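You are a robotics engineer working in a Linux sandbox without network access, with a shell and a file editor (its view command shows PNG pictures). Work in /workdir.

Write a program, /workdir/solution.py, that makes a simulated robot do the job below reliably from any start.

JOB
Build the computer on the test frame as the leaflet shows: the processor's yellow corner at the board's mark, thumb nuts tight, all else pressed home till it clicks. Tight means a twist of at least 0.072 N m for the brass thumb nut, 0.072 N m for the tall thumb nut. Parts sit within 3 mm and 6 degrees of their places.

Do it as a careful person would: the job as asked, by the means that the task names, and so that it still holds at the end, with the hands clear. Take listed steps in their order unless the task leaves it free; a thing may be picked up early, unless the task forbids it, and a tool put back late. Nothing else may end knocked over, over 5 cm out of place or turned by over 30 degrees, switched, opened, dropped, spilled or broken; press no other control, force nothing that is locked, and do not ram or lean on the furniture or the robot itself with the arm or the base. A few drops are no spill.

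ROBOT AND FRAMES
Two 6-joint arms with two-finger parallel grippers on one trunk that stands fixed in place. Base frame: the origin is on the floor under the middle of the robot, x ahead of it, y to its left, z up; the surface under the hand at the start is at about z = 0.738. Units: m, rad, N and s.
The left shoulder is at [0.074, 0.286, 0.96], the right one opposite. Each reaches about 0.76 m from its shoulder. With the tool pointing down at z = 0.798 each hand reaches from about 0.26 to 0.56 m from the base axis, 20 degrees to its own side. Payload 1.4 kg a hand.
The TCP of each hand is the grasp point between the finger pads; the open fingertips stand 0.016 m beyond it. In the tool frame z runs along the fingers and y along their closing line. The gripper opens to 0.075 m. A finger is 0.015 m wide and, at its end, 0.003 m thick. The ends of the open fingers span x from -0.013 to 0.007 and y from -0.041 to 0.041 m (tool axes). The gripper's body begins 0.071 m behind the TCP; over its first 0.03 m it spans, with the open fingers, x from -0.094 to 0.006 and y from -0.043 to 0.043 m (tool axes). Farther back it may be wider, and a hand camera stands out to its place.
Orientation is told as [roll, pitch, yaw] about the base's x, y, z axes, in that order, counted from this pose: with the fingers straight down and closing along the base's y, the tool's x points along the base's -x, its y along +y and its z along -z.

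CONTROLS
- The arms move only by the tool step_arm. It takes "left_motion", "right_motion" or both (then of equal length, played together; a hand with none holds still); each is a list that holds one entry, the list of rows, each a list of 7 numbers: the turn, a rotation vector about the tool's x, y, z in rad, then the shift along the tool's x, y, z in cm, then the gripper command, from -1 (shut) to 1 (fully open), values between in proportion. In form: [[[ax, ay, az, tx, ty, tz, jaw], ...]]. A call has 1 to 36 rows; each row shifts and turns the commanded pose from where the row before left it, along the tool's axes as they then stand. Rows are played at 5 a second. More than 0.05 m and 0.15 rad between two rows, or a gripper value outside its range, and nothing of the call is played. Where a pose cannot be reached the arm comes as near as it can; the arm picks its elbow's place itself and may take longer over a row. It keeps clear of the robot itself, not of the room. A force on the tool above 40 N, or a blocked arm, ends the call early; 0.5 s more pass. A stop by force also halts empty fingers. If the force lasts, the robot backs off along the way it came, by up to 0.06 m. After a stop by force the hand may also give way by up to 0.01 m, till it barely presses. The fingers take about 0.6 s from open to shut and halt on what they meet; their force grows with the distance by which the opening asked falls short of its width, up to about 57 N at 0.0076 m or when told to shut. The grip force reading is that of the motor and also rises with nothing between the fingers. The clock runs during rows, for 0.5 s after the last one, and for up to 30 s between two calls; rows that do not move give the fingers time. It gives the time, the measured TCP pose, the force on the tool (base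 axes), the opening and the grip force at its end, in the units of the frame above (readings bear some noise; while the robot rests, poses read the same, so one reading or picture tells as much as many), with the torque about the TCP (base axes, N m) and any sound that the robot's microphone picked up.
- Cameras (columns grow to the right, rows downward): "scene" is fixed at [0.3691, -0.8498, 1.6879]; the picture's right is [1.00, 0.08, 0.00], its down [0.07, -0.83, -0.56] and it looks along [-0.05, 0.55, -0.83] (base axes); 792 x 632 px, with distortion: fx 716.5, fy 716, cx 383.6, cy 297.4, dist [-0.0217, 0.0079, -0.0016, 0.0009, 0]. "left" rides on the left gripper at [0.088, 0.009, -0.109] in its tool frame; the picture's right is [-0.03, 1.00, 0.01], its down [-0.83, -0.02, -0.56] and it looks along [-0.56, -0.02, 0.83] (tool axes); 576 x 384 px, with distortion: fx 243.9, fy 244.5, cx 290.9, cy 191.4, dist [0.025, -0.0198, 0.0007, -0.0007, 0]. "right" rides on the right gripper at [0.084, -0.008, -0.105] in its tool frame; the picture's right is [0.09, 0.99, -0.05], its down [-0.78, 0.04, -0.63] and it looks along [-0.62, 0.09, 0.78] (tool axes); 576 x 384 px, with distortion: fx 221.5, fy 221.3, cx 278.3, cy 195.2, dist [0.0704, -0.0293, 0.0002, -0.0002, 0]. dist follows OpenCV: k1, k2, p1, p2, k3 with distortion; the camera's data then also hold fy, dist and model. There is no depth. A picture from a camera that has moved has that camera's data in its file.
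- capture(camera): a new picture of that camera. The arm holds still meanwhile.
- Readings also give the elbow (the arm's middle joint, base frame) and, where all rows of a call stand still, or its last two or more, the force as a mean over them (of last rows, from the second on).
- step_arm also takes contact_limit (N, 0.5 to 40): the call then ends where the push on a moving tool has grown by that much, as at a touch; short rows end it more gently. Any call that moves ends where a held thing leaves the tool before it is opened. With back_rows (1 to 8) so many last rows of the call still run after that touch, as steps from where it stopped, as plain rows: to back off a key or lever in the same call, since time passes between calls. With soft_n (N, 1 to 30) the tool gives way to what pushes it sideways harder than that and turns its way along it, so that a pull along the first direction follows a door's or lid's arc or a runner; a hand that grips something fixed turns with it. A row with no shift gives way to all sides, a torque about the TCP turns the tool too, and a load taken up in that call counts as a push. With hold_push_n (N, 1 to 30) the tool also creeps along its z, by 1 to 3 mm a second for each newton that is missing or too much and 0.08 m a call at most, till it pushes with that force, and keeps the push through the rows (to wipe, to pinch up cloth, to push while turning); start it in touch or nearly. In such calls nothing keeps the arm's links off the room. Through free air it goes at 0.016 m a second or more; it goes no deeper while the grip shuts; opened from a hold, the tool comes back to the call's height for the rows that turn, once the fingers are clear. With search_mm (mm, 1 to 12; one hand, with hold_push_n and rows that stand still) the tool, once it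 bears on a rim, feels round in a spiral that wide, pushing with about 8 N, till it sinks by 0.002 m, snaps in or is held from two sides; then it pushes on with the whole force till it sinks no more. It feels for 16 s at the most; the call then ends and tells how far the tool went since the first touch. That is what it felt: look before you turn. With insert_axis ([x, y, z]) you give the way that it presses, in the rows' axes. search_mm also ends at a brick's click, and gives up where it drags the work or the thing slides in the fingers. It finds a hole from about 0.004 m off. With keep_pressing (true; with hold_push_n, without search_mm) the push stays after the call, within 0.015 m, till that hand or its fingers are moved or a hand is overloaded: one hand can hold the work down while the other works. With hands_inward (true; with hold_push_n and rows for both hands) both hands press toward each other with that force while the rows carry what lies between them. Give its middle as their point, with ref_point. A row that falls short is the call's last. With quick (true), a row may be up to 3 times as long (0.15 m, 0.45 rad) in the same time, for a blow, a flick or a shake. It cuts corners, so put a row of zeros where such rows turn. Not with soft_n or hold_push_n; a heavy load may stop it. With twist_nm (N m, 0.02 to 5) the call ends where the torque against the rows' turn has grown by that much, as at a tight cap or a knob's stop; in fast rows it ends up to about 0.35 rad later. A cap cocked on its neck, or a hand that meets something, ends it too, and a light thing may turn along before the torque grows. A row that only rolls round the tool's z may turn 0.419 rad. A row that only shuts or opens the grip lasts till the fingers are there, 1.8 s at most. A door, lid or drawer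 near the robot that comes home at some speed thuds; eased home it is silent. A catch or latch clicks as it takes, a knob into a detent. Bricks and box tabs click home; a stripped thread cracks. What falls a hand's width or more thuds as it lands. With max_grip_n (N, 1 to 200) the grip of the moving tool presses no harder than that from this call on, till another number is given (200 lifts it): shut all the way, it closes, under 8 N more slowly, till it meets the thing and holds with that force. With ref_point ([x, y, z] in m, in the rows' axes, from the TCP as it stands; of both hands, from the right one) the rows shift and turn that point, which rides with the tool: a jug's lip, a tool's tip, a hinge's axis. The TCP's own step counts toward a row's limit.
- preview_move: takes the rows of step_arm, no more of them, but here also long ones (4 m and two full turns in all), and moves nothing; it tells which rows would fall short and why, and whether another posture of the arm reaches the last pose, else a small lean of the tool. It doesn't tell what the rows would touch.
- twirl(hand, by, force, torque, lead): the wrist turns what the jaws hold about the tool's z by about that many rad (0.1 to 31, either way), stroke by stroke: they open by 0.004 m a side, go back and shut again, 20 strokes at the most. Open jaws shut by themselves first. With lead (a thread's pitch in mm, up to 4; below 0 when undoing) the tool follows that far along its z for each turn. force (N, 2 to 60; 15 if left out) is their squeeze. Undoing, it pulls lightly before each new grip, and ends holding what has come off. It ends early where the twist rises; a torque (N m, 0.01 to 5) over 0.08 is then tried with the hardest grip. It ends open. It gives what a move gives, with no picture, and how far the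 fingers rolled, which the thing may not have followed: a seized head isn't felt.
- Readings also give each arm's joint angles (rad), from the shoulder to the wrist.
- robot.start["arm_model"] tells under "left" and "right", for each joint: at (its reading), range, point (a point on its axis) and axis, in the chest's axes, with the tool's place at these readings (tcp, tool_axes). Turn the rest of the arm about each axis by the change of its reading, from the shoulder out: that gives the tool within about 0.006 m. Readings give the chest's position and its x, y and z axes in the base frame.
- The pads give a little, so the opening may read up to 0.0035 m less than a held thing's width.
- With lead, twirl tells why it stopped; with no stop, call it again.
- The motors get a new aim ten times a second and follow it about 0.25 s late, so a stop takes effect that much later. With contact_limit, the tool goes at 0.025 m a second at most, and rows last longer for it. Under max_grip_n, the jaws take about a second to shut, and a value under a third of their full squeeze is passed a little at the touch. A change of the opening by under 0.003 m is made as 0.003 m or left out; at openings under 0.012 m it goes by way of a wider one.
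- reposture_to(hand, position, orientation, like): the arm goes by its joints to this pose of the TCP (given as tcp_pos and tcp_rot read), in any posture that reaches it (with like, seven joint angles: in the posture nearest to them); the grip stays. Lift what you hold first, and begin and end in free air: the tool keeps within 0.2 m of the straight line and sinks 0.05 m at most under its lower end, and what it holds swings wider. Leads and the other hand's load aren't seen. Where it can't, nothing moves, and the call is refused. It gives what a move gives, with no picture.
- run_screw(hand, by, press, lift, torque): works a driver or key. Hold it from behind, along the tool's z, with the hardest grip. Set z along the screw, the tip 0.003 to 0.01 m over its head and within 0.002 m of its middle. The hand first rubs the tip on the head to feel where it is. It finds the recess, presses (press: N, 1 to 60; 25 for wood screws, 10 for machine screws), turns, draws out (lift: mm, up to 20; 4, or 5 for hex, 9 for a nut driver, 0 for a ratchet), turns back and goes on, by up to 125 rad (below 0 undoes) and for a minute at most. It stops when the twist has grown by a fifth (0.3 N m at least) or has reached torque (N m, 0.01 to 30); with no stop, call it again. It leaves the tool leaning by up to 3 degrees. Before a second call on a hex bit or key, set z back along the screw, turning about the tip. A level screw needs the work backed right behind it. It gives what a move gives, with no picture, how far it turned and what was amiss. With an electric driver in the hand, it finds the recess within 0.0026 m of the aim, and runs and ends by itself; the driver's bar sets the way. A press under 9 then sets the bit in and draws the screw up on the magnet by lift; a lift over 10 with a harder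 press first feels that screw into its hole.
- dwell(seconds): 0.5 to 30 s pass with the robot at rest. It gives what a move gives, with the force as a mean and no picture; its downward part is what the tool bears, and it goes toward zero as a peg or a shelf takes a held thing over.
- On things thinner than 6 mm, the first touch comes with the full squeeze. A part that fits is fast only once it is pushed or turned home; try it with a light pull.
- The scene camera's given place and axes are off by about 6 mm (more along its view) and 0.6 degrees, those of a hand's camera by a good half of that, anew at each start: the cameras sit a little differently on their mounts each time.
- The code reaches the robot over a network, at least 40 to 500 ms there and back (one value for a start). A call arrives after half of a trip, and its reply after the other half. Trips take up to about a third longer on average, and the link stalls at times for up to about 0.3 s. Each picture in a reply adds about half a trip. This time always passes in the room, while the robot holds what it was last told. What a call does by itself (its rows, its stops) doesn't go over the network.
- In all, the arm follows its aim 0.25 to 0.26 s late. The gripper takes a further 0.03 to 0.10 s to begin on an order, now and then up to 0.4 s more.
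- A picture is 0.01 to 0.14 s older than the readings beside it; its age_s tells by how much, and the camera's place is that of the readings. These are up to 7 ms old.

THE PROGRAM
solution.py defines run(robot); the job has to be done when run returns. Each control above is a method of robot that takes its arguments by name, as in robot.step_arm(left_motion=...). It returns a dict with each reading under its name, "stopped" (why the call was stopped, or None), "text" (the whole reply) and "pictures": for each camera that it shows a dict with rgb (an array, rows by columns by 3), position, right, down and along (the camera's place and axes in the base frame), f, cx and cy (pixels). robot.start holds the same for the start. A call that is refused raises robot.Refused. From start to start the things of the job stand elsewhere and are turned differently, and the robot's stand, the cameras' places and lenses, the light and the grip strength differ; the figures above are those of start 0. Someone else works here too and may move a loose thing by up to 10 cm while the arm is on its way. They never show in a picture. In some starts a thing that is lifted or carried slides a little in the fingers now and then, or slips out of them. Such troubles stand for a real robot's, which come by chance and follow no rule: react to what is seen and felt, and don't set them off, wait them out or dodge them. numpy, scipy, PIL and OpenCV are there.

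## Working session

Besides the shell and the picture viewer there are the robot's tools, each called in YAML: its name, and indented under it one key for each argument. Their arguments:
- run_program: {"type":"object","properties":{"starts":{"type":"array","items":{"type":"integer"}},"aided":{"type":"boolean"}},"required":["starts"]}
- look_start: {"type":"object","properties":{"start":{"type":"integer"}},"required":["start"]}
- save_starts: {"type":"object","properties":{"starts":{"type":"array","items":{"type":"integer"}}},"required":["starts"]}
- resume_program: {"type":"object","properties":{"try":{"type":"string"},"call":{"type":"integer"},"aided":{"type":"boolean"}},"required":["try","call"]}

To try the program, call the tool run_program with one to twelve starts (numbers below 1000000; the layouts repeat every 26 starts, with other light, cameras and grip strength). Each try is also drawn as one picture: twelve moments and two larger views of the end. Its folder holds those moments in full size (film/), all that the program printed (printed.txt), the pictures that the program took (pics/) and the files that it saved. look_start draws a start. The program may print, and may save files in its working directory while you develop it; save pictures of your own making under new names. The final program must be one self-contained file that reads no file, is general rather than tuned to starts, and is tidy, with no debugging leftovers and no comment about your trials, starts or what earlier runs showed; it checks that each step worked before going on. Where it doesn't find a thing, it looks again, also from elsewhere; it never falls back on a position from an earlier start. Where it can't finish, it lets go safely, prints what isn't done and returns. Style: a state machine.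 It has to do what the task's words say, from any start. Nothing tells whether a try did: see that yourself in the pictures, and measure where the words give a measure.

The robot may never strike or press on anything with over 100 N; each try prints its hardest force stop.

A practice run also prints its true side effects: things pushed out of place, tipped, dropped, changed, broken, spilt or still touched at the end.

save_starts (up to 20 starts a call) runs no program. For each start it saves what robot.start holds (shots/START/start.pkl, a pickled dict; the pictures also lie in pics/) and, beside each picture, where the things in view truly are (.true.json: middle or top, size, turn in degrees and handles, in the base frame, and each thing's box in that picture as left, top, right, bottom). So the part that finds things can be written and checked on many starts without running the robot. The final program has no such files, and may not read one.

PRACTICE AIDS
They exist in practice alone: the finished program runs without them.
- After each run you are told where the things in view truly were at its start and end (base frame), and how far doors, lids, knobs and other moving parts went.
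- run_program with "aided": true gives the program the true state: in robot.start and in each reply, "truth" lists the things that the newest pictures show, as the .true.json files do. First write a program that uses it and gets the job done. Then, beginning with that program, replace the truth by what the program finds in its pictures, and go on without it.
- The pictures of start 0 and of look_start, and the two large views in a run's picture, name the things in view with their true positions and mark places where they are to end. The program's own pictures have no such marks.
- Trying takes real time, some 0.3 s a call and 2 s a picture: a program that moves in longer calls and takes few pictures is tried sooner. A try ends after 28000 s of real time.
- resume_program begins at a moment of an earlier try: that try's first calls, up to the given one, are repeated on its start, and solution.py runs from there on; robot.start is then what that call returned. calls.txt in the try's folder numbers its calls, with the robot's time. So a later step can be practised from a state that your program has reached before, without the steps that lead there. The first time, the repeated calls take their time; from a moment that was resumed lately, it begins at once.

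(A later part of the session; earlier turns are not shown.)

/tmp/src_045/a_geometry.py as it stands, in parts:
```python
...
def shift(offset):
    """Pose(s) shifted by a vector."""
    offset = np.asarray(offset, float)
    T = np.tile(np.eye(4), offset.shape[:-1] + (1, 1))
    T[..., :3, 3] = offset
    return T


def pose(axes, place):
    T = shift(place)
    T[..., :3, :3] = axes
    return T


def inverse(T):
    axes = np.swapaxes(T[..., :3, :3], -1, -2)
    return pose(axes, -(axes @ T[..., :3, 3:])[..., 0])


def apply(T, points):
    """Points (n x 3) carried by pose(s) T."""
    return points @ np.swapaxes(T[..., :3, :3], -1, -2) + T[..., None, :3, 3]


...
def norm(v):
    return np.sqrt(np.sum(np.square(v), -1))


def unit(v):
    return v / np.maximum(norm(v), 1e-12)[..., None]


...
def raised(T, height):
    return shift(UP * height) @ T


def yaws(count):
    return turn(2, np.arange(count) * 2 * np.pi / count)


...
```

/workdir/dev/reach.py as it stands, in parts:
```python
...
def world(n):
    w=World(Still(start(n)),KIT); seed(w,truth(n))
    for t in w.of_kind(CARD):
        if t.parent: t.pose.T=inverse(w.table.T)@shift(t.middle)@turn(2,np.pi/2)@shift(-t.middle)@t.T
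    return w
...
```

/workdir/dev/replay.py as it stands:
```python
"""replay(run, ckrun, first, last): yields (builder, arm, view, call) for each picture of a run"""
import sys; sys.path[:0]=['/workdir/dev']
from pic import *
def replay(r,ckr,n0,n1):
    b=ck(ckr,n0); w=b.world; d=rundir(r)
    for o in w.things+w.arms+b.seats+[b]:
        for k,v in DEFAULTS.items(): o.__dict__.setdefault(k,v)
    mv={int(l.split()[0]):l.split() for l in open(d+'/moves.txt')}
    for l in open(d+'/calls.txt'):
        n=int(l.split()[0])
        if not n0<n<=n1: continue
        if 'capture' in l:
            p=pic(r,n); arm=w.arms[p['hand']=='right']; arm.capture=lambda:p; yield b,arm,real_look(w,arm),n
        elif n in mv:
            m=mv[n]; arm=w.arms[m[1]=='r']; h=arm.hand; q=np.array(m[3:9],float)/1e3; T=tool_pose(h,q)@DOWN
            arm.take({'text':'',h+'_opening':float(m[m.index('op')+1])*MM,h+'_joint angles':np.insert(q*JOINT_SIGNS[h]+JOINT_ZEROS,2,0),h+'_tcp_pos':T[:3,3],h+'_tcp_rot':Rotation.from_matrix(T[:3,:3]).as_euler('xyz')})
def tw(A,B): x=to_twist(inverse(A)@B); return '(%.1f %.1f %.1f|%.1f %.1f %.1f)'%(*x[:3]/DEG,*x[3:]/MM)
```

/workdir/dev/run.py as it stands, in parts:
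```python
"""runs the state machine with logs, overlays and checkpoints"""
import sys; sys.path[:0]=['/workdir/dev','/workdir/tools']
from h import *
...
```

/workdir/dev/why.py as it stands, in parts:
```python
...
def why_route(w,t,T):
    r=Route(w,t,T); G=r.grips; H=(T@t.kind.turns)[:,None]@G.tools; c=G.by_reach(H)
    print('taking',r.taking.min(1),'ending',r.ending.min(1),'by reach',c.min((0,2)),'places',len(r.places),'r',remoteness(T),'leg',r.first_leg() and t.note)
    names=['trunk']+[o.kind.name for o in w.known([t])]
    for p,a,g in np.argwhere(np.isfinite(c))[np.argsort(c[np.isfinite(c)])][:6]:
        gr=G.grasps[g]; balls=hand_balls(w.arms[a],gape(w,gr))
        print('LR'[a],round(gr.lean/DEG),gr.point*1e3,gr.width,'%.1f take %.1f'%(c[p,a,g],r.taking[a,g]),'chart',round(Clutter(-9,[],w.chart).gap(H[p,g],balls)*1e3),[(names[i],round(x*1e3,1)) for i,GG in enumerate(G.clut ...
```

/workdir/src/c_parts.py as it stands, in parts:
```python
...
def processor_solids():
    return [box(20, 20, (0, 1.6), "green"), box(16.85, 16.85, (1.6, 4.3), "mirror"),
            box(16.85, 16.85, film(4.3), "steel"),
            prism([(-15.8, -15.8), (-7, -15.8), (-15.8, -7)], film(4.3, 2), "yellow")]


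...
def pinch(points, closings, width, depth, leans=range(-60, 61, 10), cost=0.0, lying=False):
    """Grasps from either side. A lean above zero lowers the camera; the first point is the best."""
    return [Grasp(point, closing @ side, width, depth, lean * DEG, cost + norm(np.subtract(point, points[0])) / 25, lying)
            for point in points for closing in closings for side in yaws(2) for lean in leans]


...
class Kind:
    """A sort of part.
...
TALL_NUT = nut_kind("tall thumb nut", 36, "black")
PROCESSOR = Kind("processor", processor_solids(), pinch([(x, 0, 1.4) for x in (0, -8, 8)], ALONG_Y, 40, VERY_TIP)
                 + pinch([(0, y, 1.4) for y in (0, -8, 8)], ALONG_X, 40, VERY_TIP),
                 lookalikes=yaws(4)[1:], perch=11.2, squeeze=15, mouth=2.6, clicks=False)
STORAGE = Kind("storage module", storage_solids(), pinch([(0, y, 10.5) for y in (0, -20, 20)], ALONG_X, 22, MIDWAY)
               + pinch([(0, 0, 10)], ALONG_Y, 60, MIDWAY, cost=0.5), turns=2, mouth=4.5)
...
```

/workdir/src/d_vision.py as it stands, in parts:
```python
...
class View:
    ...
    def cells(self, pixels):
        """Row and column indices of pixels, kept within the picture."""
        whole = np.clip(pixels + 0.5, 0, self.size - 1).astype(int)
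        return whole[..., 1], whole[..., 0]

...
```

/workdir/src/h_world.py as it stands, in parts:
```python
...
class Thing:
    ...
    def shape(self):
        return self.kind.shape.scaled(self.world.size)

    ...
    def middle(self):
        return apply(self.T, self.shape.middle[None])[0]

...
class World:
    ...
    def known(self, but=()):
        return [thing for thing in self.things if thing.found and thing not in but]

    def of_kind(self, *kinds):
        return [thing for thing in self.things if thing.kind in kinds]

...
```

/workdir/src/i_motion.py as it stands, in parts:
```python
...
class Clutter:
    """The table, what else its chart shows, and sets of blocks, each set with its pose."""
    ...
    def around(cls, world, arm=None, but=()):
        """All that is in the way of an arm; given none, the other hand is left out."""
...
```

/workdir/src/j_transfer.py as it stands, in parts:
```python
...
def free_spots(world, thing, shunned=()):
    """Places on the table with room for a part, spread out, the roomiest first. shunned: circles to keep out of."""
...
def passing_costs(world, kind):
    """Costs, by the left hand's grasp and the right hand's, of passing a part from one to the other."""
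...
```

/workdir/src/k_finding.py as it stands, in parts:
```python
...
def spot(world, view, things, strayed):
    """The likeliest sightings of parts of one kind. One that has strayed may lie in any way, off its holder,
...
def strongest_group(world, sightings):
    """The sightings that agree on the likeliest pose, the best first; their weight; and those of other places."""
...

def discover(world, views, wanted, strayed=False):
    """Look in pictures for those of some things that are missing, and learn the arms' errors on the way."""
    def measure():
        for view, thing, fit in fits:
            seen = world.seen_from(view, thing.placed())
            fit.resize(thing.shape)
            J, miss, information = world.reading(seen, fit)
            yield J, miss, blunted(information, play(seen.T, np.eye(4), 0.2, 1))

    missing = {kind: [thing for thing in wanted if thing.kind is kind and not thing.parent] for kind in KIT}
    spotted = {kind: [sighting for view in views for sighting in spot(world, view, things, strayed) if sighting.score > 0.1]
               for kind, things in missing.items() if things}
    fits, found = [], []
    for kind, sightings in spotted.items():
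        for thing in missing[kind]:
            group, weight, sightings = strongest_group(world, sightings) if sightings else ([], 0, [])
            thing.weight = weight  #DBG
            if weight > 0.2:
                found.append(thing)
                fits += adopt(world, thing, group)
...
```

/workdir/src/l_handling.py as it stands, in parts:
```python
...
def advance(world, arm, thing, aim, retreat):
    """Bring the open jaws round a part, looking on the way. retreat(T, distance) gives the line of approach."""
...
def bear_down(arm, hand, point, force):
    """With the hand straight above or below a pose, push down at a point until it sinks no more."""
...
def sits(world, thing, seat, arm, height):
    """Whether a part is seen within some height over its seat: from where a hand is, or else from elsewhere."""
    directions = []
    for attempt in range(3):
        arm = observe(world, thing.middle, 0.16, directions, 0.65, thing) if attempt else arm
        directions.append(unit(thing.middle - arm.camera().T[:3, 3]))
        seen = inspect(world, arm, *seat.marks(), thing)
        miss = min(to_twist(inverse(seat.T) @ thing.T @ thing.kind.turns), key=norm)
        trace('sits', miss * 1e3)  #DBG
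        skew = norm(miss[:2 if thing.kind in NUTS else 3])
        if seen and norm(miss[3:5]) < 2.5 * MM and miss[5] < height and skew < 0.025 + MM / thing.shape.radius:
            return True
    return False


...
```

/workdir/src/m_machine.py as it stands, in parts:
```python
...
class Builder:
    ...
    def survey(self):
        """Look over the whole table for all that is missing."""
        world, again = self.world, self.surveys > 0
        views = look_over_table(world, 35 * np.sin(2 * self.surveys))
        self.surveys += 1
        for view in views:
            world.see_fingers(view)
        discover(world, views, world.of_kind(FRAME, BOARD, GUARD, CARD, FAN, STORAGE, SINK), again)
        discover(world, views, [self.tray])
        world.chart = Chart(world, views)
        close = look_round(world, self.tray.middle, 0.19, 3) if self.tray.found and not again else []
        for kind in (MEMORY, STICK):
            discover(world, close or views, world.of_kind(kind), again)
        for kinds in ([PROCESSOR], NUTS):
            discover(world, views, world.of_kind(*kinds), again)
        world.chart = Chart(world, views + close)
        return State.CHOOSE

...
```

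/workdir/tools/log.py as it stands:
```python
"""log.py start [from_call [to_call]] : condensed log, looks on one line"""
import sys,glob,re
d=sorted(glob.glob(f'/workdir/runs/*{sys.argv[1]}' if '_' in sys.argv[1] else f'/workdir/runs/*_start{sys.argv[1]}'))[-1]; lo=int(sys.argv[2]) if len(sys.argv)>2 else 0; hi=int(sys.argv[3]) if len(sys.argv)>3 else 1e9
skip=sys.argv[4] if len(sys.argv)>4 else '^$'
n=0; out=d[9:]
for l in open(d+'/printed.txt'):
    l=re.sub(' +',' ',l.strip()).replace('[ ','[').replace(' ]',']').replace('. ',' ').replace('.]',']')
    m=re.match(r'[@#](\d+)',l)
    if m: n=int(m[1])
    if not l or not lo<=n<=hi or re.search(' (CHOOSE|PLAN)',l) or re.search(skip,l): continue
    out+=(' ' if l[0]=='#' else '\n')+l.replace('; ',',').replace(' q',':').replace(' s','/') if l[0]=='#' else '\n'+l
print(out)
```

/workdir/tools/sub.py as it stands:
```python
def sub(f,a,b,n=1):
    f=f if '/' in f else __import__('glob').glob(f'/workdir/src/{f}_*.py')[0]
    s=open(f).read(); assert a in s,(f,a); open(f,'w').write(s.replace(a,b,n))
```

```bash
cd /workdir && sed -n 238,292p src/j_transfer.py; cat src/g_arm.py
```

```text
def clear_slides(world, thing, poses):
    """Whether a thing, with all that it carries, can slide to each of some poses; and the clutter that stays behind."""
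    load = [one for one in world.known() if thing in one.chain()]
    clutter, chart = Clutter.around(world, but=load), world.chart
    widest = max(load, key=lambda one: one.shape.radius)
    points = apply(inverse(thing.T) @ widest.T, part_balls(widest.shape)[:, :3])
    balls, beside = np.c_[points, np.zeros(len(points))], Clutter(-np.inf, clutter.groups, chart)
    least = min(0.012, beside.gap(thing.T, balls) - 0.001)
    inside = chart.to_edge[chart.cells(poses[:, :3, 3])] >= min(widest.shape.radius, chart.to_edge[chart.cells(thing.T[:3, 3])])
    return np.array([ok and beside.gap(straight(thing.T, T, 0.02), balls).min() > least for ok, T in zip(inside, poses)]), clutter


def sliding(world, thing, riders=(), leeway=0.75):
    """The leg that slides a thing to where parts that ride on it, each given with its pose, are best within reach.
    None if it stands well enough."""
    home = thing.T if thing.home is None else min(thing.home @ thing.lookalikes, key=lambda T: -np.trace(inverse(T) @ thing.T))
    poses = np.array([thing.T, *home @ SLIDES])
    far = astray(home, poses)
    costs = np.where(far < leeway, far + 1.5 * (far > 0.75), np.inf)
    for rider, T in riders:
        grips, some = Grips(world, rider), np.isfinite(costs)
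        hands = (poses[some] @ inverse(thing.T) @ T)[:, None] @ rider.kind.turns[::len(rider.kind.turns) // 12 or 1]
        costs[some] += 2 * grips.by_reach(hands.reshape(-1, 1, 4, 4) @ grips.tools).reshape(some.sum(), -1).min(1)
        costs += 40 * np.maximum(remoteness(poses @ inverse(thing.T) @ T) - 0.54, 0) * (rider.kind in NUTS)
    order = np.argsort(costs)[:min((costs < costs[0] - 1).sum(), 250)]
    if not len(order):
        return None
    grips, (clear, clutter) = Grips(world, thing), clear_slides(world, thing, poses[order])
    taking, hands = grips.at(thing.T)[0], poses[order, None] @ grips.tools
    totals = grips.by_clearance(hands, grips.by_reach(hands) + taking + np.where(clear, 2 * costs[order], np.inf)[:, None, None], clutter)
    if not np.isfinite(totals.min()):
        return None
    k, a, g = np.unravel_index(totals.argmin(), totals.shape)
    leg = Leg(world.arms[a], grips.grasps[g])
    leg.station = poses[order[k]]
    trace('slide', 'LR'[a], grips.grasps[g].lean / DEG, grips.grasps[g].width * 1e3, to_twist(inverse(thing.T) @ leg.station)[2:5] * (57, 1e3, 1e3), costs[0], costs[order[k]], taking[a, g])  #DBG
    return leg


def dragging(world, thing):
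    """The leg in which shut fingertips, set behind a part or a ledge of it, draw it nearer. None if there is none."""
    arm = min(world.arms, key=lambda arm: norm(thing.middle - SHOULDER[arm.hand]))
    back, grips, balls = inward(arm, shift(thing.middle)), Grips(world, thing), hand_balls(arm, 0)
    leans = turn(1, -np.array([40, 50, 56]) * DEG)[:, None] @ turn(2, np.array([-90, 90]) * DEG)
    tips = (turn(2, np.arctan2(-back[1], -back[0])) @ leans @ DOWN @ shift(-END * MM * UP)).reshape(-1, 4, 4)
    behind, heights = np.arange(-0.01, min(thing.shape.radius, 0.04) + 0.025, 0.003), world.level + np.arange(0.001, 0.04, 0.0015)
    part, best, best_merit = Clutter(world.level, [(thing.T, thing.shape.blocks)]), None, -np.inf
    for way in turn(2, np.arange(-75, 76, 15) * DEG)[:, :3, :3] @ back:
        moves = shift(np.outer((0.025, 0.05, 0.075), way))
        clear = clear_slides(world, thing, moves @ thing.T)[0]
        if not clear.any():
            continue
        move = moves[clear][-1]


# ---------------------------------------------------------------------------------------------
# One arm: where it truly is, and how to move it against its friction
# ---------------------------------------------------------------------------------------------

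FULL_OPENING = 0.075
ROW_SHIFT, ROW_TURN, ROWS_PER_CALL = 0.045, 0.135, 36
JOINT_SIGNS = {"left": np.array([-1, 1, 1, 1, 1, 1]), "right": np.array([1, 1, 1, 1, -1, -1])}
JOINT_ZEROS = np.array([0, 0, 1, 1, 1, 0]) * np.pi / 2
BIAS_LIMITS = np.array([4, 16, 18, 20, 15, 8]) * 1e-3
LONGEST_LEAD = 0.45  # rad by which a command may lead a joint before the robot takes it for blocked
POSE_NOISE = (1.3, 0.16)  # of the tool's turn (rad) and place (m), for each radian of noise in the joint angles
GREY_PATCH = np.array([(6, y, z) for y in range(-30, 31, 2) for z in range(-85, -74, 2)]) * MM


class Setback(Exception):
    """A step did not work out and has to be tried again."""


def camera_pose(picture):
    u, _, v = np.linalg.svd(np.c_[picture["right"], picture["down"], picture["along"]])
    return pose(u @ v, picture["position"])


class Arm:
    """q holds the angles that the motors read. All poses passed in or out are true ones."""

    UNFORESEEN = np.array([1.6, 0.7, 0.8, 1.1, 1.0, 0.8]) * 1e-3

    def __init__(self, robot, hand, belief, trunk):
        self.robot, self.hand, self.trunk = robot, hand, trunk
        self.base = UnknownPose(belief, inverse(trunk.T) @ shift(SHOULDER[hand]), spread((0.3, 0.3, 0.05), 2))
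        self.mount = UnknownPose(belief, np.eye(4), spread(0.4, 4.0))
        self.offsets = Unknown(belief, np.zeros(6), [0.015, 0.015, 0.015, 0.035, 0.035, 0.035])
        self.sag = Unknown(belief, np.array([0, 0.8, 0.8, 5, 3, 0]) * 1e-3, np.array([0, 0.4, 0.5, 2, 3, 0]) * 1e-3)
        self.lash = Unknown(belief, np.array([2.8, 1.2, 0.1, 0.3, 0.8, 0.8]) * 1e-3, 0.5e-3)
        self.unforeseen = Unknown(belief, np.zeros(6), self.UNFORESEEN)
        self.side, self.bias, self.effort, self.band_gain = np.zeros(6), np.zeros(6), np.zeros(6), np.ones(6)
        self.q, self.heard, self.jaws, self.squeeze = None, "", FULL_OPENING, 200
        self.weight, self.load_middle, self.calls, self.synced, self.balked = 0.0, np.zeros(3), 0, 0, []
        self.take(robot.start)
        self.command, self.stopped = self.read_pose(), False
        picture = self.capture()
        self.mount.T = inverse(self.command) @ camera_pose(picture)
        view = View(picture, 1, None)
        grey = view.rgb[view.cells(view.project(apply(inverse(self.mount.T), GREY_PATCH)))].mean(0)
        self.tint = (grey / grey.mean()) ** 0.9
        self.woods = [View(picture, self.tint, None).wood]

    def read_pose(self):
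        axes = Rotation.from_euler("xyz", self.reply[self.hand + "_tcp_rot"]).as_matrix()
        return pose(axes, self.reply[self.hand + "_tcp_pos"]) @ DOWN

    def take(self, reply):
        """Note a reply. Its coarse joint angles are refined by its tool pose."""
        self.reply, self.opening = reply, reply[self.hand + "_opening"]
        self.heard += reply["text"]
        q = (np.delete(reply[self.hand + "_joint angles"], 2) - JOINT_ZEROS) * JOINT_SIGNS[self.hand]
        J, miss = jacobian(self.hand, q), to_twist(inverse(tool_pose(self.hand, q)) @ self.read_pose())
        q = q + J.T @ np.linalg.solve(J @ J.T + np.diag(np.repeat(POSE_NOISE, 3) ** 2), miss)
        if self.q is not None:
            moved = q - self.q
            self.side = np.clip(self.side + moved / 0.004, -1, 1)
            self.fade(np.exp(-abs(moved) / np.array([0.02, 0.15, 0.15, 0.15, 0.15, 0.15]) - 0.05))
        self.q = q

    def fade(self, kept):
        """Keep only these shares of the errors that belong to one posture."""
        self.unforeseen.value *= kept
        self.unforeseen.derive(kept[:, None] * self.unforeseen.J)
        self.unforeseen.loosen(np.diag((1 - kept ** 2) * self.UNFORESEEN ** 2))

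    def capture(self):
        reply = self.robot.capture(camera=self.hand)
        self.heard += reply["text"]
        return reply["pictures"][self.hand]

    def errors(self, q, side):
        """True angles less read ones."""
        load = gravity_torques(self.hand, q) - self.effort
        return self.offsets.value + self.sag.value * load - self.lash.value * side + self.unforeseen.value

    def footing(self):
        return self.trunk.placed() @ self.base.placed() @ shift(-SHOULDER[self.hand])

    def placed(self):
        true = self.q + self.errors(self.q, self.side)
        J = (self.offsets.J + (gravity_torques(self.hand, self.q) - self.effort)[:, None] * self.sag.J
             - self.side[:, None] * self.lash.J + self.unforeseen.J)
        return self.footing() @ Placed(tool_pose(self.hand, true), jacobian(self.hand, true) @ J)

    @property
    def T(self):
        return self.pose_at(self.q + self.errors(self.q, self.side))

    def camera(self):
        return self.placed() @ self.mount.placed()

    def pose_at(self, angles):
        return self.footing().T @ tool_pose(self.hand, angles)

    def angles(self, T):
        return joints_for(self.hand, inverse(self.footing().T) @ T)[0]

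    def room(self, T):
        """The room (rad) that is left to the arm's limits at pose(s) T."""
        q, room = joints_for(self.hand, inverse(self.footing().T) @ T)
        q = q - self.offsets.value
        return np.minimum(room, np.minimum(q - LOWEST, HIGHEST - q).min(-1))

    def nearest(self, T):
        """Pose(s) as close to T as the arm's limits allow."""
        return self.pose_at(np.clip(self.angles(T), LOWEST + self.offsets.value + 0.02, HIGHEST + self.offsets.value - 0.02))

    def unswung(self, T, point):
        """T tipped a little about a point, so that the first joint, which has much play, need not move."""
        def tipped(angle):
            return shift(point) @ from_twist(np.r_[angle * outward, 0, 0, 0]) @ shift(-point) @ T

        outward, swing = unit((point - SHOULDER[self.hand]) * (1, 1, 0)), self.angles(T)[0]
        angle = 0.01 * (self.angles(self.T)[0] - swing) / (self.angles(tipped(0.01))[0] - swing)
        return tipped(angle) if abs(angle) < 0.025 else T

    def nodded(self, T, heights):
        """T raised by the second joint alone, which leaves the others at rest."""
        reach = norm((T[:3, 3] - SHOULDER[self.hand])[:2])
        return self.pose_at(self.angles(T) - np.outer(heights, np.eye(6)[1]) / reach)

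    def band(self, q):
        """How far the command has to lead a joint to keep it sliding."""
        load = abs(gravity_torques(self.hand, q) - self.effort)
        return self.band_gain * (np.array([3.8, 2, 1, 6.5, 7, 6.5]) + np.array([0, 1.1, 1, 1, 1, 0]) * load) * 1e-3

    def efforts(self, T, force=0 * UP, lever=0 * UP):
        """Joint torques with which the tool at T bears its load, and pushes with a force at the end of a lever."""
        moment = np.cross(lever, force) + np.cross(T[:3, :3] @ self.load_middle, self.weight * UP)
        return jacobian(self.hand, self.angles(T)).T @ (np.array([moment, force + self.weight * UP]) @ T[:3, :3]).ravel()

    def strength(self, T, point):
        """How hard the tool at T can push down at a point."""
        lead, q = (self.efforts(T, -UP, point - T[:3, 3]) - self.efforts(T)) / STIFFNESS, self.angles(T) - self.offsets.value
        room = np.clip(np.where(lead > 0, HIGHEST - q, q - LOWEST) - 0.02, 0, LONGEST_LEAD)
        return (room / np.maximum(abs(lead), 1e-6)).min()

    def lead(self):
        return joints_for(self.hand, self.command)[0] - self.q

    def send(self, commands, quick=False):
        """Play rows that take the commanded pose through these joint angles."""
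        aims, last = [], joints_for(self.hand, self.command)[0]
        for q in np.clip(commands, LOWEST + 0.005, HIGHEST - 0.005):
            for count in itertools.count(1):
                poses = tool_pose(self.hand, np.linspace(last, q, count + 1))
                steps = to_twist(inverse(poses[:-1]) @ poses[1:])
                if norm(steps[:, :3]).max() < ROW_TURN * (3 if quick else 1) and norm(steps[:, 3:]).max() < ROW_SHIFT:
                    break
            aims += list(poses[1:])
            last = q
        for first in range(0, len(aims), ROWS_PER_CALL):
            rows = []
            for aim in aims[first:first + ROWS_PER_CALL]:
                step = to_twist(inverse(self.command) @ aim)
                step = np.r_[step[:3].round(3), step[3:].round(4)]
                self.command = self.command @ from_twist(step)
                rows.append([*step[:3].tolist(), *(step[3:] * 100).tolist(), 2 * self.jaws / FULL_OPENING - 1])
            self.calls += 1
            self.take(self.robot.step_arm(**{self.hand + "_motion": [rows]}, max_grip_n=self.squeeze, quick=quick))
            if self.reply["stopped"] or "out of reach" in self.reply["text"]:
                why = self.reply["stopped"] or "out of reach"
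                self.command, self.effort, self.stopped = tool_pose(self.hand, self.q), np.zeros(6), True
                raise Setback(f"the {self.hand} arm was stopped: {why}")

    def resync(self):
        """Make sure of the commanded pose after the robot has moved it by itself."""
        here = tool_pose(self.hand, self.q)
        self.take(self.robot.reposture_to(
            hand=self.hand, position=here[:3, 3].tolist(),
            orientation=Rotation.from_matrix((here @ DOWN)[:3, :3]).as_euler("xyz").tolist(),
            like=np.insert(self.q * JOINT_SIGNS[self.hand] + JOINT_ZEROS, 2, 0).tolist()))
        self.command, self.stopped = here, False

    def course(self, poses, force=0 * UP):
        """Commands that lead the joints through poses; the angles to be read at the end; and how far each joint will
        have gone by then since it last turned back."""
        self.effort = self.efforts(self.T, force)
        last, side = self.q + self.errors(self.q, self.side), self.side
        strain = np.clip((self.lead() - self.bias - self.effort / STIFFNESS) / self.band(self.q), -1, 1)
        commands, travel = [], np.zeros(6)
        for T, true in zip(poses, self.angles(np.array(poses))):
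            step, last, self.effort = true - last, true, self.efforts(T, force)
            travel = np.where(step * travel < 0, 0, travel) + step
            strain, side = (np.clip(state + step / 0.0015, -1, 1) for state in (strain, side))
            q = true - self.errors(true, side)
            strain[0] *= abs(travel[0]) > 0.0005
            commands.append(q + self.bias + self.band(q) * strain + self.effort / STIFFNESS)
        return commands, q, travel

    def follow(self, poses, free=True, quick=False):
        """Go through poses, one a row. In free air, learn from what is left of the way."""
        commands, q, travel = self.course(poses)
        self.send(commands, quick)
        if free:
            miss = np.clip(q - self.q, -0.02, 0.02) * (abs(travel) > 0.003)
            self.bias = np.clip(self.bias + 0.3 * miss, -BIAS_LIMITS, BIAS_LIMITS)
            lagging = np.clip(miss * np.sign(travel) / self.band(q), -1, 1) * (abs(travel) > 0.01)
            self.band_gain = np.clip(self.band_gain + 0.05 * lagging, 0.5, 1.8)

    def line(self, T, step=0.015, free=True):
        self.follow(straight(self.T, T, step), free)

    def settle(self, T, aside, above, tries=6):
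        """Correct until the tool rests at T, within so many millimetres."""
        for _ in range(tries):
            here = self.T
            miss = (here[:3, 3] - T[:3, 3]) / (aside, aside, above)
            if norm(miss) < MM and norm(to_twist(inverse(here) @ T)[:3]) < 0.012:
                return
            self.follow([T])

    def exert(self, T, force, point, before=()):
        """Push with a force at a point, about a pose that is reached through some others."""
        commands, true = self.course(before)[0] if len(before) else [], self.angles(T)
        self.effort = self.efforts(T, force, point - T[:3, 3])
        yielding = np.clip(3 * np.linalg.solve(jacobian(self.hand, true), np.r_[0, 0, 0, unit(force) @ T[:3, :3]]), -1, 1)
        self.send([*commands, true - self.errors(true, self.side) + self.bias + self.band(true) * yielding + self.effort / STIFFNESS])

    def haul(self, T, force):
        """Go straight to T, pushing with a force all the way."""
        self.send(self.course(straight(self.T, T, 0.005), force)[0])

    def relax(self):
        """Take the strain out of the joints, so that a jolt does not move them."""
        self.effort = np.zeros(6)
        self.send([self.q + self.bias])

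    def grip(self, opening, squeeze=200):
        self.jaws, self.squeeze = float(np.clip(opening, 0, FULL_OPENING)), squeeze
        self.weight *= not opening
        self.send([self.q + self.lead()])
```

```bash
cd /workdir && cat > /tmp/e.py <<'E'
import sys; sys.path[:0]=['/workdir/tools']
from sub import sub
sub('k','''def discover(world, views, wanted, strayed=False):
    """Look in pictures for those of some things that are missing, and learn the arms' errors on the way."""
''','''def sightings_of(world, views, things, strayed=False):
    return [sighting for view in views for sighting in spot(world, view, things, strayed) if sighting.score > 0.1]


def whereabouts(world, views, kind):
    """Roughly where pictures most surely show a part of some kind. None if they show none."""
    sightings = sightings_of(world, views, world.of_kind(kind))
    group, weight, _ = strongest_group(world, sightings) if sightings else ([], 0, [])
    return group[0].place if weight > 0.2 else None


def discover(world, views, wanted, strayed=False, near=None):
    """Look in pictures for those of some things that are missing, and learn the arms' errors on the way."""
''')
sub('k','''    spotted = {kind: [sighting for view in views for sighting in spot(world, view, things, strayed) if sighting.score > 0.1]
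''','''    spotted = {kind: [one for one in sightings_of(world, views, things, strayed) if near is None or norm(one.place - near) < 0.13]
''')
sub('m','''        discover(world, views, [self.tray])
''','''        discover(world, views, [self.tray], near=None if again else whereabouts(world, views, MEMORY))
''')
sub('l','''skew < 0.025 + MM / thing.shape.radius''','''skew < 0.025 + max(MM, height - 2 * MM) / thing.shape.radius''')
sub('c','''PROCESSOR = Kind("processor", processor_solids(), pinch([(x, 0, 1.4) for x in (0, -8, 8)], ALONG_Y, 40, VERY_TIP)
                 + pinch([(0, y, 1.4) for y in (0, -8, 8)], ALONG_X, 40, VERY_TIP),
''','''PROCESSOR = Kind("processor", processor_solids(),
                 [grasp for way in yaws(4)[:2] for z, cost in ((0.4, 0), (1.4, 0.5))
                  for grasp in pinch(apply(way, [(x, 0, z) for x in (0, -8, 8)]), [way], 40, VERY_TIP, cost=cost)],
''')
E
python /tmp/e.py; python tools/log.py 280 0 400 | grep -n -i -A14 "TAKE processor" | cut -c1-170 | head -70; ls runs/054_start283/ck* | tail -30 | tr '\n' ' '
```

```text
11:@101 t208 real205 TAKE processor 5.9 R0[0,0,1]_L30[0,0,1]= #103 r heat:70/7,mainb:73/2,slott:76/1,proce:70/3 #105 r proce:75/4 #108 r proce:76/2 #111 r proce:76/1
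12-!! 112 ['stopped in row 3 (right hand): the held thing left the tool; the commanded pose is now the measured one']
13-take: the right arm was stopped: stopped in row 3 (right hand): the held thing left the tool; the commanded pose is now the measured one
14-@112 t224 real214 RECOVER processor #120 r mainb:72/7
15-@120 t238 real222 FIND processor
16-found [438 -146 754] up [-0 0 1] w0.72 c175
17:@124 t246 real229 TAKE processor 5.8 R0[0,0,1]_L30[0,0,1]= #126 r heat:67/6,mainb -,slott:71/7,proce:73/1 #129 r proce:71/1 #131 r proce:70/2 #135 r proce:69/0 #137 r 
18-held [0.1 0.1 -0.3] c519
19-@137 t264 real240 SET_DOWN processor #139 r mainb:71/2,heat -,proce:69/1 #148 r proce:80/1
20:@148 t277 real251 TAKE processor 2.2 L30[0,0,1]= #152 l mainb:59/2,heat:71/5,proce:74/1 #154 l proce:68/2 #159 l proce:63/2 #164 l proce:63/1
21-!! 165 ['stopped in row 4 (left hand): the held thing left the tool; the commanded pose is now the measured one']
22-take: the left arm was stopped: stopped in row 4 (left hand): the held thing left the tool; the commanded pose is now the measured one
23-@165 t304 real267 RECOVER processor #171 l mainb:71/6
24-@171 t311 real271 FIND processor
25-found [399 21 746] up [0 0 1] w0.77 c300
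26:@175 t321 real278 TAKE processor 1.6 L40[0,0,1]= #177 l mainb:53/3,heat:64/4,proce:70/8 #179 l proce:61/3 #181 l proce:68/1 #188 l proce:69/1 #190 l proce:63/1
27-held [0.2 0.1 1.2] c210
28-@190 t342 real292 INSERT processor #192 l mainb:73/7,test:78/35,proce:63/1 #195 l mainb:71/18,test:78/13,proce:67/2 #198 l mainb:70/12,test:54/19,proce:57/17
29-peck 0.0 0.0 [-2.5 -7.7 -1 3.3 1.7 2.1] #201 l mainb:68/24,test:65/21,proce:63/4
30-peck -0.0 0.0 [4 -0.3 -2.2 -2.1 -0.6 1.7]
31-witness 3.7 #206 r mainb:57/2,test:73/26,proce:56/5 #207 l mainb:70/8,test:62/26,proce:67/29
32-peck 0.0 -0.0 [-18 3.9 -6.5 0 -1.6 1.6] #210 r mainb:59/0,test:73/7,proce:53/1 #211 l mainb:69/16,test:50/15,proce:52/14
33-peck 0.0 0.0 [1.8 -11.5 -2.2 1 1.1 1.9] #214 r mainb:58/0,test:73/3,proce:54/7 #215 l mainb:70/2,test:56/13,proce:61/10
34-peck -0.0 -0.0 [-2 -6.2 -1.2 -0.4 0.1 1.8]
35-@218 t384 real352 CHECK processor #219 l mainb:72/12,test:77/9,proce:70/3
36-sits [14.6 16.4 -9.8 0.1 0.1 0.4]
37-@219 t384 real353 TAKE storage module 4.0 L40[0,0,10]= #222 l mainb:67/5,stora:56/7 #227 l/tora:62/9 #229 l/tora:65/2 #232 l/tora:65/6 #234 l/tora:64/1
38-held [-0.4 -0.1 -0.2] cinf
39-@234 t403 real369 INSERT storage module #236 l mainb:74/3,test:78/36,stora:64/2 #238 l mainb:71/3,test:78/33,stora:62/1 #242 l mainb:70/7,test:77/19,stora:56/30
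40-peck 0.0 0.0 [39 2.6 5.2 -0.5 0.9 2.2]
runs/054_start283/ck.txt runs/054_start283/ck114.pkl runs/054_start283/ck125.pkl runs/054_start283/ck126.pkl runs/054_start283/ck130.pkl runs/054_start283/ck135.pkl runs/054_start283/ck139.pkl runs/054_start283/ck2.pkl runs/054_start283/ck70.pkl runs/054_start283/ck83.pkl runs/054_start283/ck94.pkl runs/054_start283/ck95.pkl 
```

```bash
cd /workdir && cat > /tmp/e.py <<'E'
import sys; sys.path[:0]=['/workdir/tools']
from sub import sub
sub('c','''PROCESSOR = Kind("processor", processor_solids(),
                 [grasp for way in yaws(4)[:2] for z, cost in ((0.4, 0), (1.4, 0.5))
                  for grasp in pinch(apply(way, [(x, 0, z) for x in (0, -8, 8)]), [way], 40, VERY_TIP, cost=cost)],
''','''PROCESSOR = Kind("processor", processor_solids(), pinch([(x, 0, 1.4) for x in (0, -8, 8)], ALONG_Y, 40, VERY_TIP)
                 + pinch([(0, y, 1.4) for y in (0, -8, 8)], ALONG_X, 40, VERY_TIP),
''')
sub('l','''    """Take hold of a part where it lies."""
    def aim():
        return thing.T @ leg.turned @ leg.grasp.tool(world.size) @ leg.misfit
''','''    """Take hold of a part where it lies. For a thin one the fingertips go right down to the table."""
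    def aim():
        return raised(thing.T, -0.7 * MM * (thing.kind is PROCESSOR)) @ leg.turned @ leg.grasp.tool(world.size) @ leg.misfit
''')
sub('l','''    advance(world, arm, thing, aim, backed_off)
    tool = leg.grasp.tool(world.size)
''','''    advance(world, arm, thing, aim, backed_off)
    if apply(aim(), FINGERTIP)[:, 2].min() < world.level + 0.5 * MM:
        bear_down(arm, aim(), aim()[:3, 3], 2)
    tool = leg.grasp.tool(world.size)
''')
sub('l','''    return -apply(inverse(thing.pose.T), np.array([(-6.5, 0, END), (6.5, 0, END)]) * MM)[:, 2].min()''','''    return -apply(inverse(thing.pose.T), FINGERTIP)[:, 2].min()''')
sub('l','''class Moved(Setback):''','''FINGERTIP = np.array([(-6.5, 0, END), (6.5, 0, END)]) * MM


class Moved(Setback):''')
sub('l','''unit((leg.station - thing.T)[:3, 3]) * 2 * thing.kind.weight)''','''unit((leg.station - thing.T)[:3, 3]) * 2 * thing.kind.weight - UP)''')
sub('j','''        if roundabout and thing.kind.handed:
            costs = passing_costs(world, thing.kind) + (self.grips.own[0][:, None] + self.grips.own[1]) / 4
''','''        if roundabout and thing.kind not in NUTS:
            costs = passing_costs(world, thing.kind) + (self.grips.own[0][:, None] + self.grips.own[1]) / 4
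            costs += 3 * LEG_COST * (not thing.kind.handed)
''')
E
python /tmp/e.py; cat > /tmp/t.py <<'E'
import sys; sys.path[:0]=['/workdir/dev']
from why import *
b=ck(283,126); w=b.world; t=w.of_kind(STORAGE)[0]; print(t.middle,t.found, b.seats[6].T[:3,3])
t0=time.time(); why_route(w,t,b.seats[6].T); print(time.time()-t0)
print(free_spots(w,t)[:,:2].round(2).tolist())
for k in (BOARD,PROCESSOR,STORAGE,SINK,FAN,GUARD):
    t0=time.time(); c=passing_costs(w,k); print(k.name,np.isfinite(c).sum(),c.min(),round(time.time()-t0,1))
E
python /tmp/t.py; python tools/top.py 23 2>&1 | tail -2; head -20 tools/top.py
```

```text
[ 0.4133 -0.3887  0.7456] True [0.531  0.1039 0.7662]
taking [  inf 0.007] ending [0.7401 4.4168] by reach [0.2798 1.5984] places 96 r 0.510137880924727 leg 26.9 R30[0,-20,10]=L-60[0,20,10]=R50[0,-20,10]=
L -30 [ 0.   0.  10.5] 0.022 0.3 take inf chart 30 [('mainboard', -5.6)]
L -30 [ 0.   0.  10.5] 0.022 0.3 take inf chart 30 [('mainboard', -5.6)]
L -20 [ 0.   0.  10.5] 0.022 0.3 take inf chart 30 [('mainboard', -4.5)]
L -20 [ 0.   0.  10.5] 0.022 0.3 take inf chart 30 [('mainboard', -4.5)]
L -40 [ 0.   0.  10.5] 0.022 0.5 take inf chart 30 [('mainboard', -11.8)]
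L -40 [ 0.   0.  10.5] 0.022 0.5 take inf chart 30 [('mainboard', -11.8)]
2.5612940788269043
[[0.44, 0.28], [0.52, 0.28], [0.48, 0.36], [0.64, 0.26], [0.36, -0.42], [0.54, -0.38], [0.58, 0.36], [0.64, -0.36], [0.46, -0.46], [0.6, -0.48], [0.64, 0.46], [0.44, 0.56], [0.56, 0.56], [0.64, 0.14], [0.6, -0.06], [0.64, 0.06]]
mainboard 35808 2.5006944185402737 5.6
processor 0 inf 0.5
storage module 154 2.5006944185402737 0.0
heat sink 384 2.5006944185402737 0.9
cooling fan 626 2.5006944185402737 0.8
fan guard 582 2.5006944185402737 0.8
import sys; sys.path[:0]=['/workdir/dev']
from reach import *
ims=[]
for n in map(int,sys.argv[1:]):
    w=world(n); S=480; im=np.full((int(.9*S),int(1.6*S),3),255,np.uint8)
    px=lambda p:np.int32(np.c_[(.8-p[:,1])*S,(.9-p[:,0])*S])
    for h in SHOULDER:
        for r in(.55,.696): cv2.circle(im,tuple(map(int,px(SHOULDER[h][None])[0])),int(r*S),(200,200,200),1)
    for b in TRUNK_BLOCKS: cv2.rectangle(im,*map(tuple,px(b).tolist()),(150,150,150),1)
    for t in truth(n):
        if 'size' in t: cv2.putText(im,t['name'][:6],tuple(px(np.array([t['centre']]))[0].tolist()),0,.33,(0,0,200),1)
    for t in w.known():
        for b in t.shape.blocks: cv2.polylines(im,[cv2.convexHull(px(apply(t.T,np.array(list(itertools.product(*b.T))))))],True,(0,0,0),1)
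    cv2.putText(im,str(n),(10,25),0,.8,(0,0,0),2); ims.append(im)
while len(ims)%2: ims.append(ims[0]*0)
cv2.imwrite('/workdir/v/a.png',np.vstack([np.hstack(ims[k:k+2]) for k in range(0,len(ims),2)]))
```

```bash
cd /workdir && cat > /tmp/t.py <<'E'
import sys; sys.path[:0]=['/workdir/dev']
from why import *
b=ck(283,126); w=b.world; t=w.of_kind(STORAGE)[0]
xs,ys=np.arange(0.2,0.66,0.02),np.arange(-0.3,0.31,0.02)
spots=np.array(list(itertools.product(xs,ys,[w.level+0.01])))
clutter,chart=Clutter.around(w,but=[t]),w.chart; clutter.level=-np.inf
g=clutter.gap(shift(spots),np.zeros((1,4)),0.2); e=chart.to_edge[chart.cells(spots)]
R=np.minimum(g,e).reshape(len(xs),-1); E=(e<g).reshape(len(xs),-1)
print(t.shape.radius)
for x,r,ee in list(zip(xs,R,E))[::-1]: print('%.2f'%x,''.join(('%2d'%min(v*100,9) if v>0.005 else ' e' if q else ' .') for v,q in zip(r[::-1],ee[::-1])))
print([(o.kind.name[:5],(o.middle[:2]*100).round().astype(int).tolist()) for o in w.known()])
E
python /tmp/t.py
```

```text
0.03199842403449612
0.64  9 9 9 8 7 7 7 7 7 6 6 6 5 4 4 3 3 3 2 2 2 1 . 0 1 2 3 3 3 4 5
0.62  9 9 8 7 6 5 5 5 5 5 5 5 5 5 5 5 5 4 4 4 2 0 . . . 0 1 2 2 3 4
0.60  9 9 7 6 4 3 3 3 3 3 3 3 3 3 3 3 3 4 5 3 2 . . . . . . . 0 1 2
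0.58  9 9 7 5 3 1 1 1 1 1 1 1 1 1 1 1 1 3 4 3 1 . . . . . . . . . 1
0.56  9 9 7 5 3 1 . . . . . . . . . . 0 2 3 2 0 . . . . . . . . 0 2
0.54  9 9 7 5 3 1 . . . . . . . . . . 0 1 1 1 1 0 . . . . . . . 1 3
0.52  9 9 7 5 3 1 . . . . . . . . . . 0 0 0 0 1 2 1 0 . . . . 0 2 4
0.50  9 9 7 5 3 1 . . . . . . . . . . 0 . . . 1 3 3 2 1 1 0 . 1 2 2
0.48  9 9 7 5 3 1 . . . . . . . . . . 0 . . 0 2 4 4 4 3 2 2 1 1 2 1
0.46  9 9 7 5 3 1 . . . . . . . . . . 0 . . 1 2 2 2 2 4 4 4 3 3 1 .
0.44  8 9 7 5 3 1 . . . . . . . . . . 0 2 1 1 1 0 0 2 3 3 2 2 2 . .
0.42  7 8 7 5 3 1 . . . . . . . . . . 0 2 0 0 0 0 0 1 3 2 0 0 1 . .
0.40  5 7 6 5 3 1 . . . . . . . . . . 0 2 1 0 . . 0 1 3 2 0 . . 1 0
0.38  5 5 4 4 3 1 . . . . . . . . . . 0 2 1 0 . . 0 1 2 3 2 1 1 2 2
0.36  4 4 2 2 2 1 . . . . . . . . . . 0 2 1 0 0 0 0 1 1 1 1 3 2 1 1
0.34  3 3 1 . 0 2 1 1 1 1 1 1 1 1 1 1 1 3 2 1 1 1 2 2 . . 1 1 0 . .
0.32  1 2 1 . 1 2 3 3 3 3 3 3 3 3 3 3 3 4 3 3 3 3 4 2 1 1 2 1 . . .
0.30  e e e e e e 1 1 1 1 1 2 2 2 2 2 3 3 3 3 3 4 4 4 3 3 3 2 . . .
0.28  e e e e e e e e e e e e e e e 0 1 1 1 1 1 2 2 2 2 2 3 2 0 . .
0.26  e e e e e e e e e e e e e e e e e e e e e e e e e 0 1 1 1 1 1
0.24  e e e e e e e e e e e e e e e e e e e e e e e e e e e e e e e
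0.22  e e e e e e e e e e e e e e e e e e e e e e e e e e e e e e e
0.20  e e e e e e e e e e e e e e e e e e e e e e e e e e e e e e e
[('test ', [46, 9]), ('mainb', [46, 9]), ('fan g', [43, -32]), ('netwo', [49, -5]), ('cooli', [31, -29]), ('stora', [41, -39]), ('heat ', [72, -23]), ('slott', [57, -19]), ('memor', [55, -20]), ('memor', [60, -20]), ('boot ', [52, -22]), ('proce', [46, 10]), ('chip ', [39, -11]), ('brass', [34, -19]), ('brass', [39, 43]), ('brass', [33, 24]), ('brass', [50, 48]), ('tall ', [40, -24]), ('tall ', [35, 36])]
```

```bash
cd /workdir && cat src/i_motion.py | sed -n 1,175p
```

```text
# ---------------------------------------------------------------------------------------------
# Keeping clear of things, travelling, and choosing from where to look
# ---------------------------------------------------------------------------------------------

TRUNK_BLOCKS = np.array([[(-0.1, -0.455, 0.795), (0.186, 0.455, 0.854)], [(-0.1, -0.08, 0.77), (0.18, 0.08, 1.3)],
                         *[(place - (0.06, 0.06, 0.1), place + (0.06, 0.06, 0.04)) for place in SHOULDER.values()]])
FINGER_ROWS = [(14.7, -5.8, 5.3, 1.3, 1.3), (11, -7.5, 5.3, 1.5, 1.5), (5, -10.6, 5.2, 1.9, 1.9), (-1, -15.3, 5, 2.4, 2.4),
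               (-8, -20.6, 4.4, 3.3, 3), (-16, -28.5, 3.8, 4.6, 3.8), (-26, -41, 2, 7.8, 5.7), (-39, -57, 0, 12, 8)]
HAND_BLOCKS = np.array([[[-50, -42, -43], [8, 42, 16]], [[-98, -48, -210], [8, 48, -43]], [[8, -25, -140], [110, 25, -92]]]) * MM


def hand_balls(arm, opening):
    """Middles and radii of balls that cover a hand, in the tool's axes."""
    balls = [(x, side * (opening / MM / 2 + y), z, radius) for z, x0, x1, y, radius in FINGER_ROWS
             for x in np.linspace(x0, x1, 5) for side in (-1, 1)]
    balls += [(x, y, z, 15) for x in (-84, -58, -33, -8) for y in (-32, 0, 32) for z in (-60, -88) if y or z < -70]
    balls += [(-44, 0, z, 40) for z in (-120, -155, -190)]
    camera = arm.mount.T[:3, 3] / MM + (6, 0, -8)
    balls += [(*camera, 20), (*(camera - (30, 0, 5)), 12), (*(camera - (60, 0, 10)), 12)]
    return np.array(balls) * MM


def part_balls(shape):
    """Points all over the underside and the top of a part's bounding box."""
    counts = np.ceil((shape.high - shape.low) / 0.02).astype(int) + 1
    axes = [np.linspace(*span) for span in zip(shape.low, shape.high, counts)]
    return np.array([(*point, 0) for point in itertools.product(*axes)])


class Clutter:
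    """The table, what else its chart shows, and sets of blocks, each set with its pose."""

    def __init__(self, level, groups, chart=None):
        self.level, self.groups, self.chart = level, groups, chart

    @classmethod
    def around(cls, world, arm=None, but=()):
        """All that is in the way of an arm; given none, the other hand is left out."""
        groups = [(np.eye(4), TRUNK_BLOCKS)]
        groups += [(thing.T, thing.shape.blocks) for thing in world.known(but) if thing.parent is not arm]
        if arm:
            other = world.other(arm)
            forearm = other.footing().T @ link_poses(other.hand, other.q)[2]
            groups += [(other.T, HAND_BLOCKS + [[-0.02], [0.02]]), (forearm, np.array([[[-0.07, -0.08, -0.05], [0.32, 0.08, 0.13]]]))]
        return cls(world.level, groups, world.chart)

    def gap(self, poses, balls, enough=0.03):
        """For each pose, the least distance of balls that ride on it from the clutter."""
        middles = apply(poses, balls[:, :3])
        radii = np.broadcast_to(balls[:, 3], middles.shape[:-1])
        gaps = np.minimum(middles[..., 2] - self.level - radii, enough)
        if self.chart:
            gaps = np.minimum(gaps, self.chart.to_strange[self.chart.cells(middles)] - radii)
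        for T, blocks in self.groups:
            local = (middles - T[:3, 3]) @ T[:3, :3]
            near = np.maximum(blocks[:, 0].min(0) - local, local - blocks[:, 1].max(0)).max(-1) - radii < gaps
            points, least = local[near], np.inf
            for low, high in blocks if len(points) else ():
                outside = np.maximum(low - points, points - high)
                least = np.minimum(least, norm(np.maximum(outside, 0)) + np.minimum(outside.max(-1), 0))
            gaps[near] = np.minimum(gaps[near], least - radii[near])
        return gaps.min(-1)


def load_balls(world, arm):
    balls, held = hand_balls(arm, arm.opening), world.held_by(arm)
    if held:
        points = part_balls(held.shape)
        balls = np.vstack([balls, np.c_[apply(held.pose.T, points[:, :3]), points[:, 3]]])
    return balls


def inward(arm, T):
    return unit((SHOULDER[arm.hand] - T[..., :3, 3]) * (1, 1, 0))


def remoteness(T):
    """How far pose(s) lie from the nearer shoulder, seen from above."""
    return np.min([norm(T[..., :2, 3] - place[:2]) for place in SHOULDER.values()], 0)


def lifted(arm, T, height):
    """T raised to a height, and drawn toward the shoulder as far as the arm's reach makes necessary."""
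    rise = max(height - T[2, 3], 0)
    for share, back in itertools.product((1, 0.6, 0.3), (0, 0.02, 0.04, 0.07, -0.03)):
        above = shift(share * rise * UP + back * inward(arm, T)) @ T
        if abs(back) <= 0.6 * share * rise and arm.room(above) > 0.015:
            return above
    return arm.nearest(raised(T, rise))


def travel(world, arm, goal):
    """Take the hand to a pose by the lowest way that is clear. An idle hand's command creeps, and is renewed first."""
    if world.other(arm).calls > arm.synced + 40:
        arm.synced = world.other(arm).calls
        arm.resync()
    clutter, balls, start = Clutter.around(world, arm), load_balls(world, arm), arm.T
    ends = clutter.gap(np.array([start, goal]), balls)
    best, best_spare, best_gap, bulge = None, -np.inf, -np.inf, np.clip(2 - abs(np.linspace(-2, 2, 25)), 0, 1)[:, None]
    for tuck, height in itertools.product((0, 0.07, -0.07, 0.14), world.level + np.array([0, 0.1, 0.14, 0.19, 0.25, 0.32])):
        up, over = lifted(arm, start, height), lifted(arm, goal, height)
        across = arm.pose_at(np.linspace(arm.angles(up), arm.angles(over), 25))
        across = arm.nearest(shift(tuck * bulge * inward(arm, across)) @ across)
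        length = norm(np.diff(apply(across, balls[:, :3]), axis=0)).sum(0).max()
        gap = clutter.gap(across, balls).min()
        spare = gap - min(0.025, ends.min() - 0.004 + 0.1 * length)
        if spare > best_spare + 0.001:
            best, best_spare, best_gap = [up, *across[3:-1:3], over] if tuck else [up, over], spare, gap
        if spare >= 0:
            break
    if best_gap < min(0.003, ends.min() - 0.012):
        raise Setback(f"no clear way for the {arm.hand} hand")
    *way, over = best
    eased = arm.pose_at(arm.angles(over) + np.clip(arm.angles(way[-1]) - arm.angles(over), -0.03, 0.03))
    arm.follow([*straight(start, way[0], 0.025), *way, eased, *straight(over, goal, 0.025), goal])


def park(world, arm):
    """Take a hand out of the way, to its own side."""
    outward = np.sign(SHOULDER[arm.hand][1])
    rest = shift(SHOULDER[arm.hand]) @ turn(2, outward) @ shift((0.22, 0, 0.03)) @ DOWN
    if norm(arm.T[:3, 3] - rest[:3, 3]) > 0.03:
        travel(world, arm, rest)


def make_way(world, arm, goal):
    """Park the other hand if it is anywhere near this one's way to a pose."""
    other = world.other(arm)
    way = arm.pose_at(np.linspace(arm.angles(arm.T), arm.angles(goal), 8))[:, :2, 3]
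    reaching = np.linspace(SHOULDER[other.hand], other.T[:3, 3], 8)[:, :2]
    if norm(way[:, None] - reaching).min() < 0.27:
        park(world, other)


def go(world, arm, goal):
    make_way(world, arm, goal)
    travel(world, arm, goal)


def hidden(world, thing, eyes):
    """For each of some places, the share of a thing's corners that other things or the hand that holds it hide."""
    bodies = [(one.shape, one.T) for one in world.known([thing]) if norm(one.middle - thing.middle) < 0.1 + one.shape.radius]
    bodies.append((SHOULDER_BAR, np.eye(4)))
    if isinstance(thing.parent, Arm):
        bodies.append((Shape(finger_solids(thing.parent.opening) + palm_solids(thing.parent.opening)), thing.parent.T))
    corners = apply(raised(thing.T, 0.002), np.array(list(itertools.product(*zip(thing.shape.low, thing.shape.high)))))
    return np.array([np.mean(np.max([shape.cast(apply(inverse(T), eye[None])[0], (corners - eye) @ T[:3, :3])[0]
                                     for shape, T in bodies], 0) > 1.02) for eye in eyes])


def vantage(world, arm, point, distance, preference, thing=None):
    """The cost of the best pose from which a hand's camera has a point, or a thing there, in view; and that pose.

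    preference gives the cost of each direction of view."""
    leans = turn(1, -np.arange(-30, 61, 15) * DEG)[:, None] @ turn(0, np.array([0, -0.4, 0.4]))
    hands = (yaws(24)[:, None] @ leans.reshape(-1, 4, 4) @ DOWN).reshape(-1, 4, 4)
    cameras = hands @ arm.mount.T
    directions = cameras[:, :3, :3] @ unit(np.array([0, -0.33, 1]))
    stretches = np.array([1, 1.2, 1.45, 1.75, 2.1])[:, None]
    poses = shift(point - cameras[:, :3, 3] - distance * stretches[..., None] * directions) @ hands
    angles = arm.angles(poses)
    way = abs(angles - arm.q) @ np.array([0.3, 0.1, 0.1, 0.1, 0.3, 0.1]) + sum(3 * np.exp(-3 * norm(angles - q) ** 2) for q in arm.balked)
    costs = np.where(arm.room(poses) > 0.1, preference(directions) + 2 * (stretches - 1) + way, np.inf).ravel()
    poses, order = poses.reshape(-1, 4, 4), np.argsort(costs)[:np.isfinite(costs).sum()]
    clutter, balls = Clutter.around(world, arm if thing and thing.parent is world.other(arm) else None), load_balls(world, arm)
    clear = (k for batch in np.array_split(order, len(order) // 50 + 1) for k in batch[clutter.gap(poses[batch], balls) > 0.022])
    clear = list(itertools.islice(clear, 150 if thing else 1))
    if not clear:
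        return np.inf, None
    costs = costs[clear] + (4 * hidden(world, thing, (poses[clear] @ arm.mount.T)[:, :3, 3]) if thing else 0)
    return costs.min(), poses[clear[costs.argmin()]]
```

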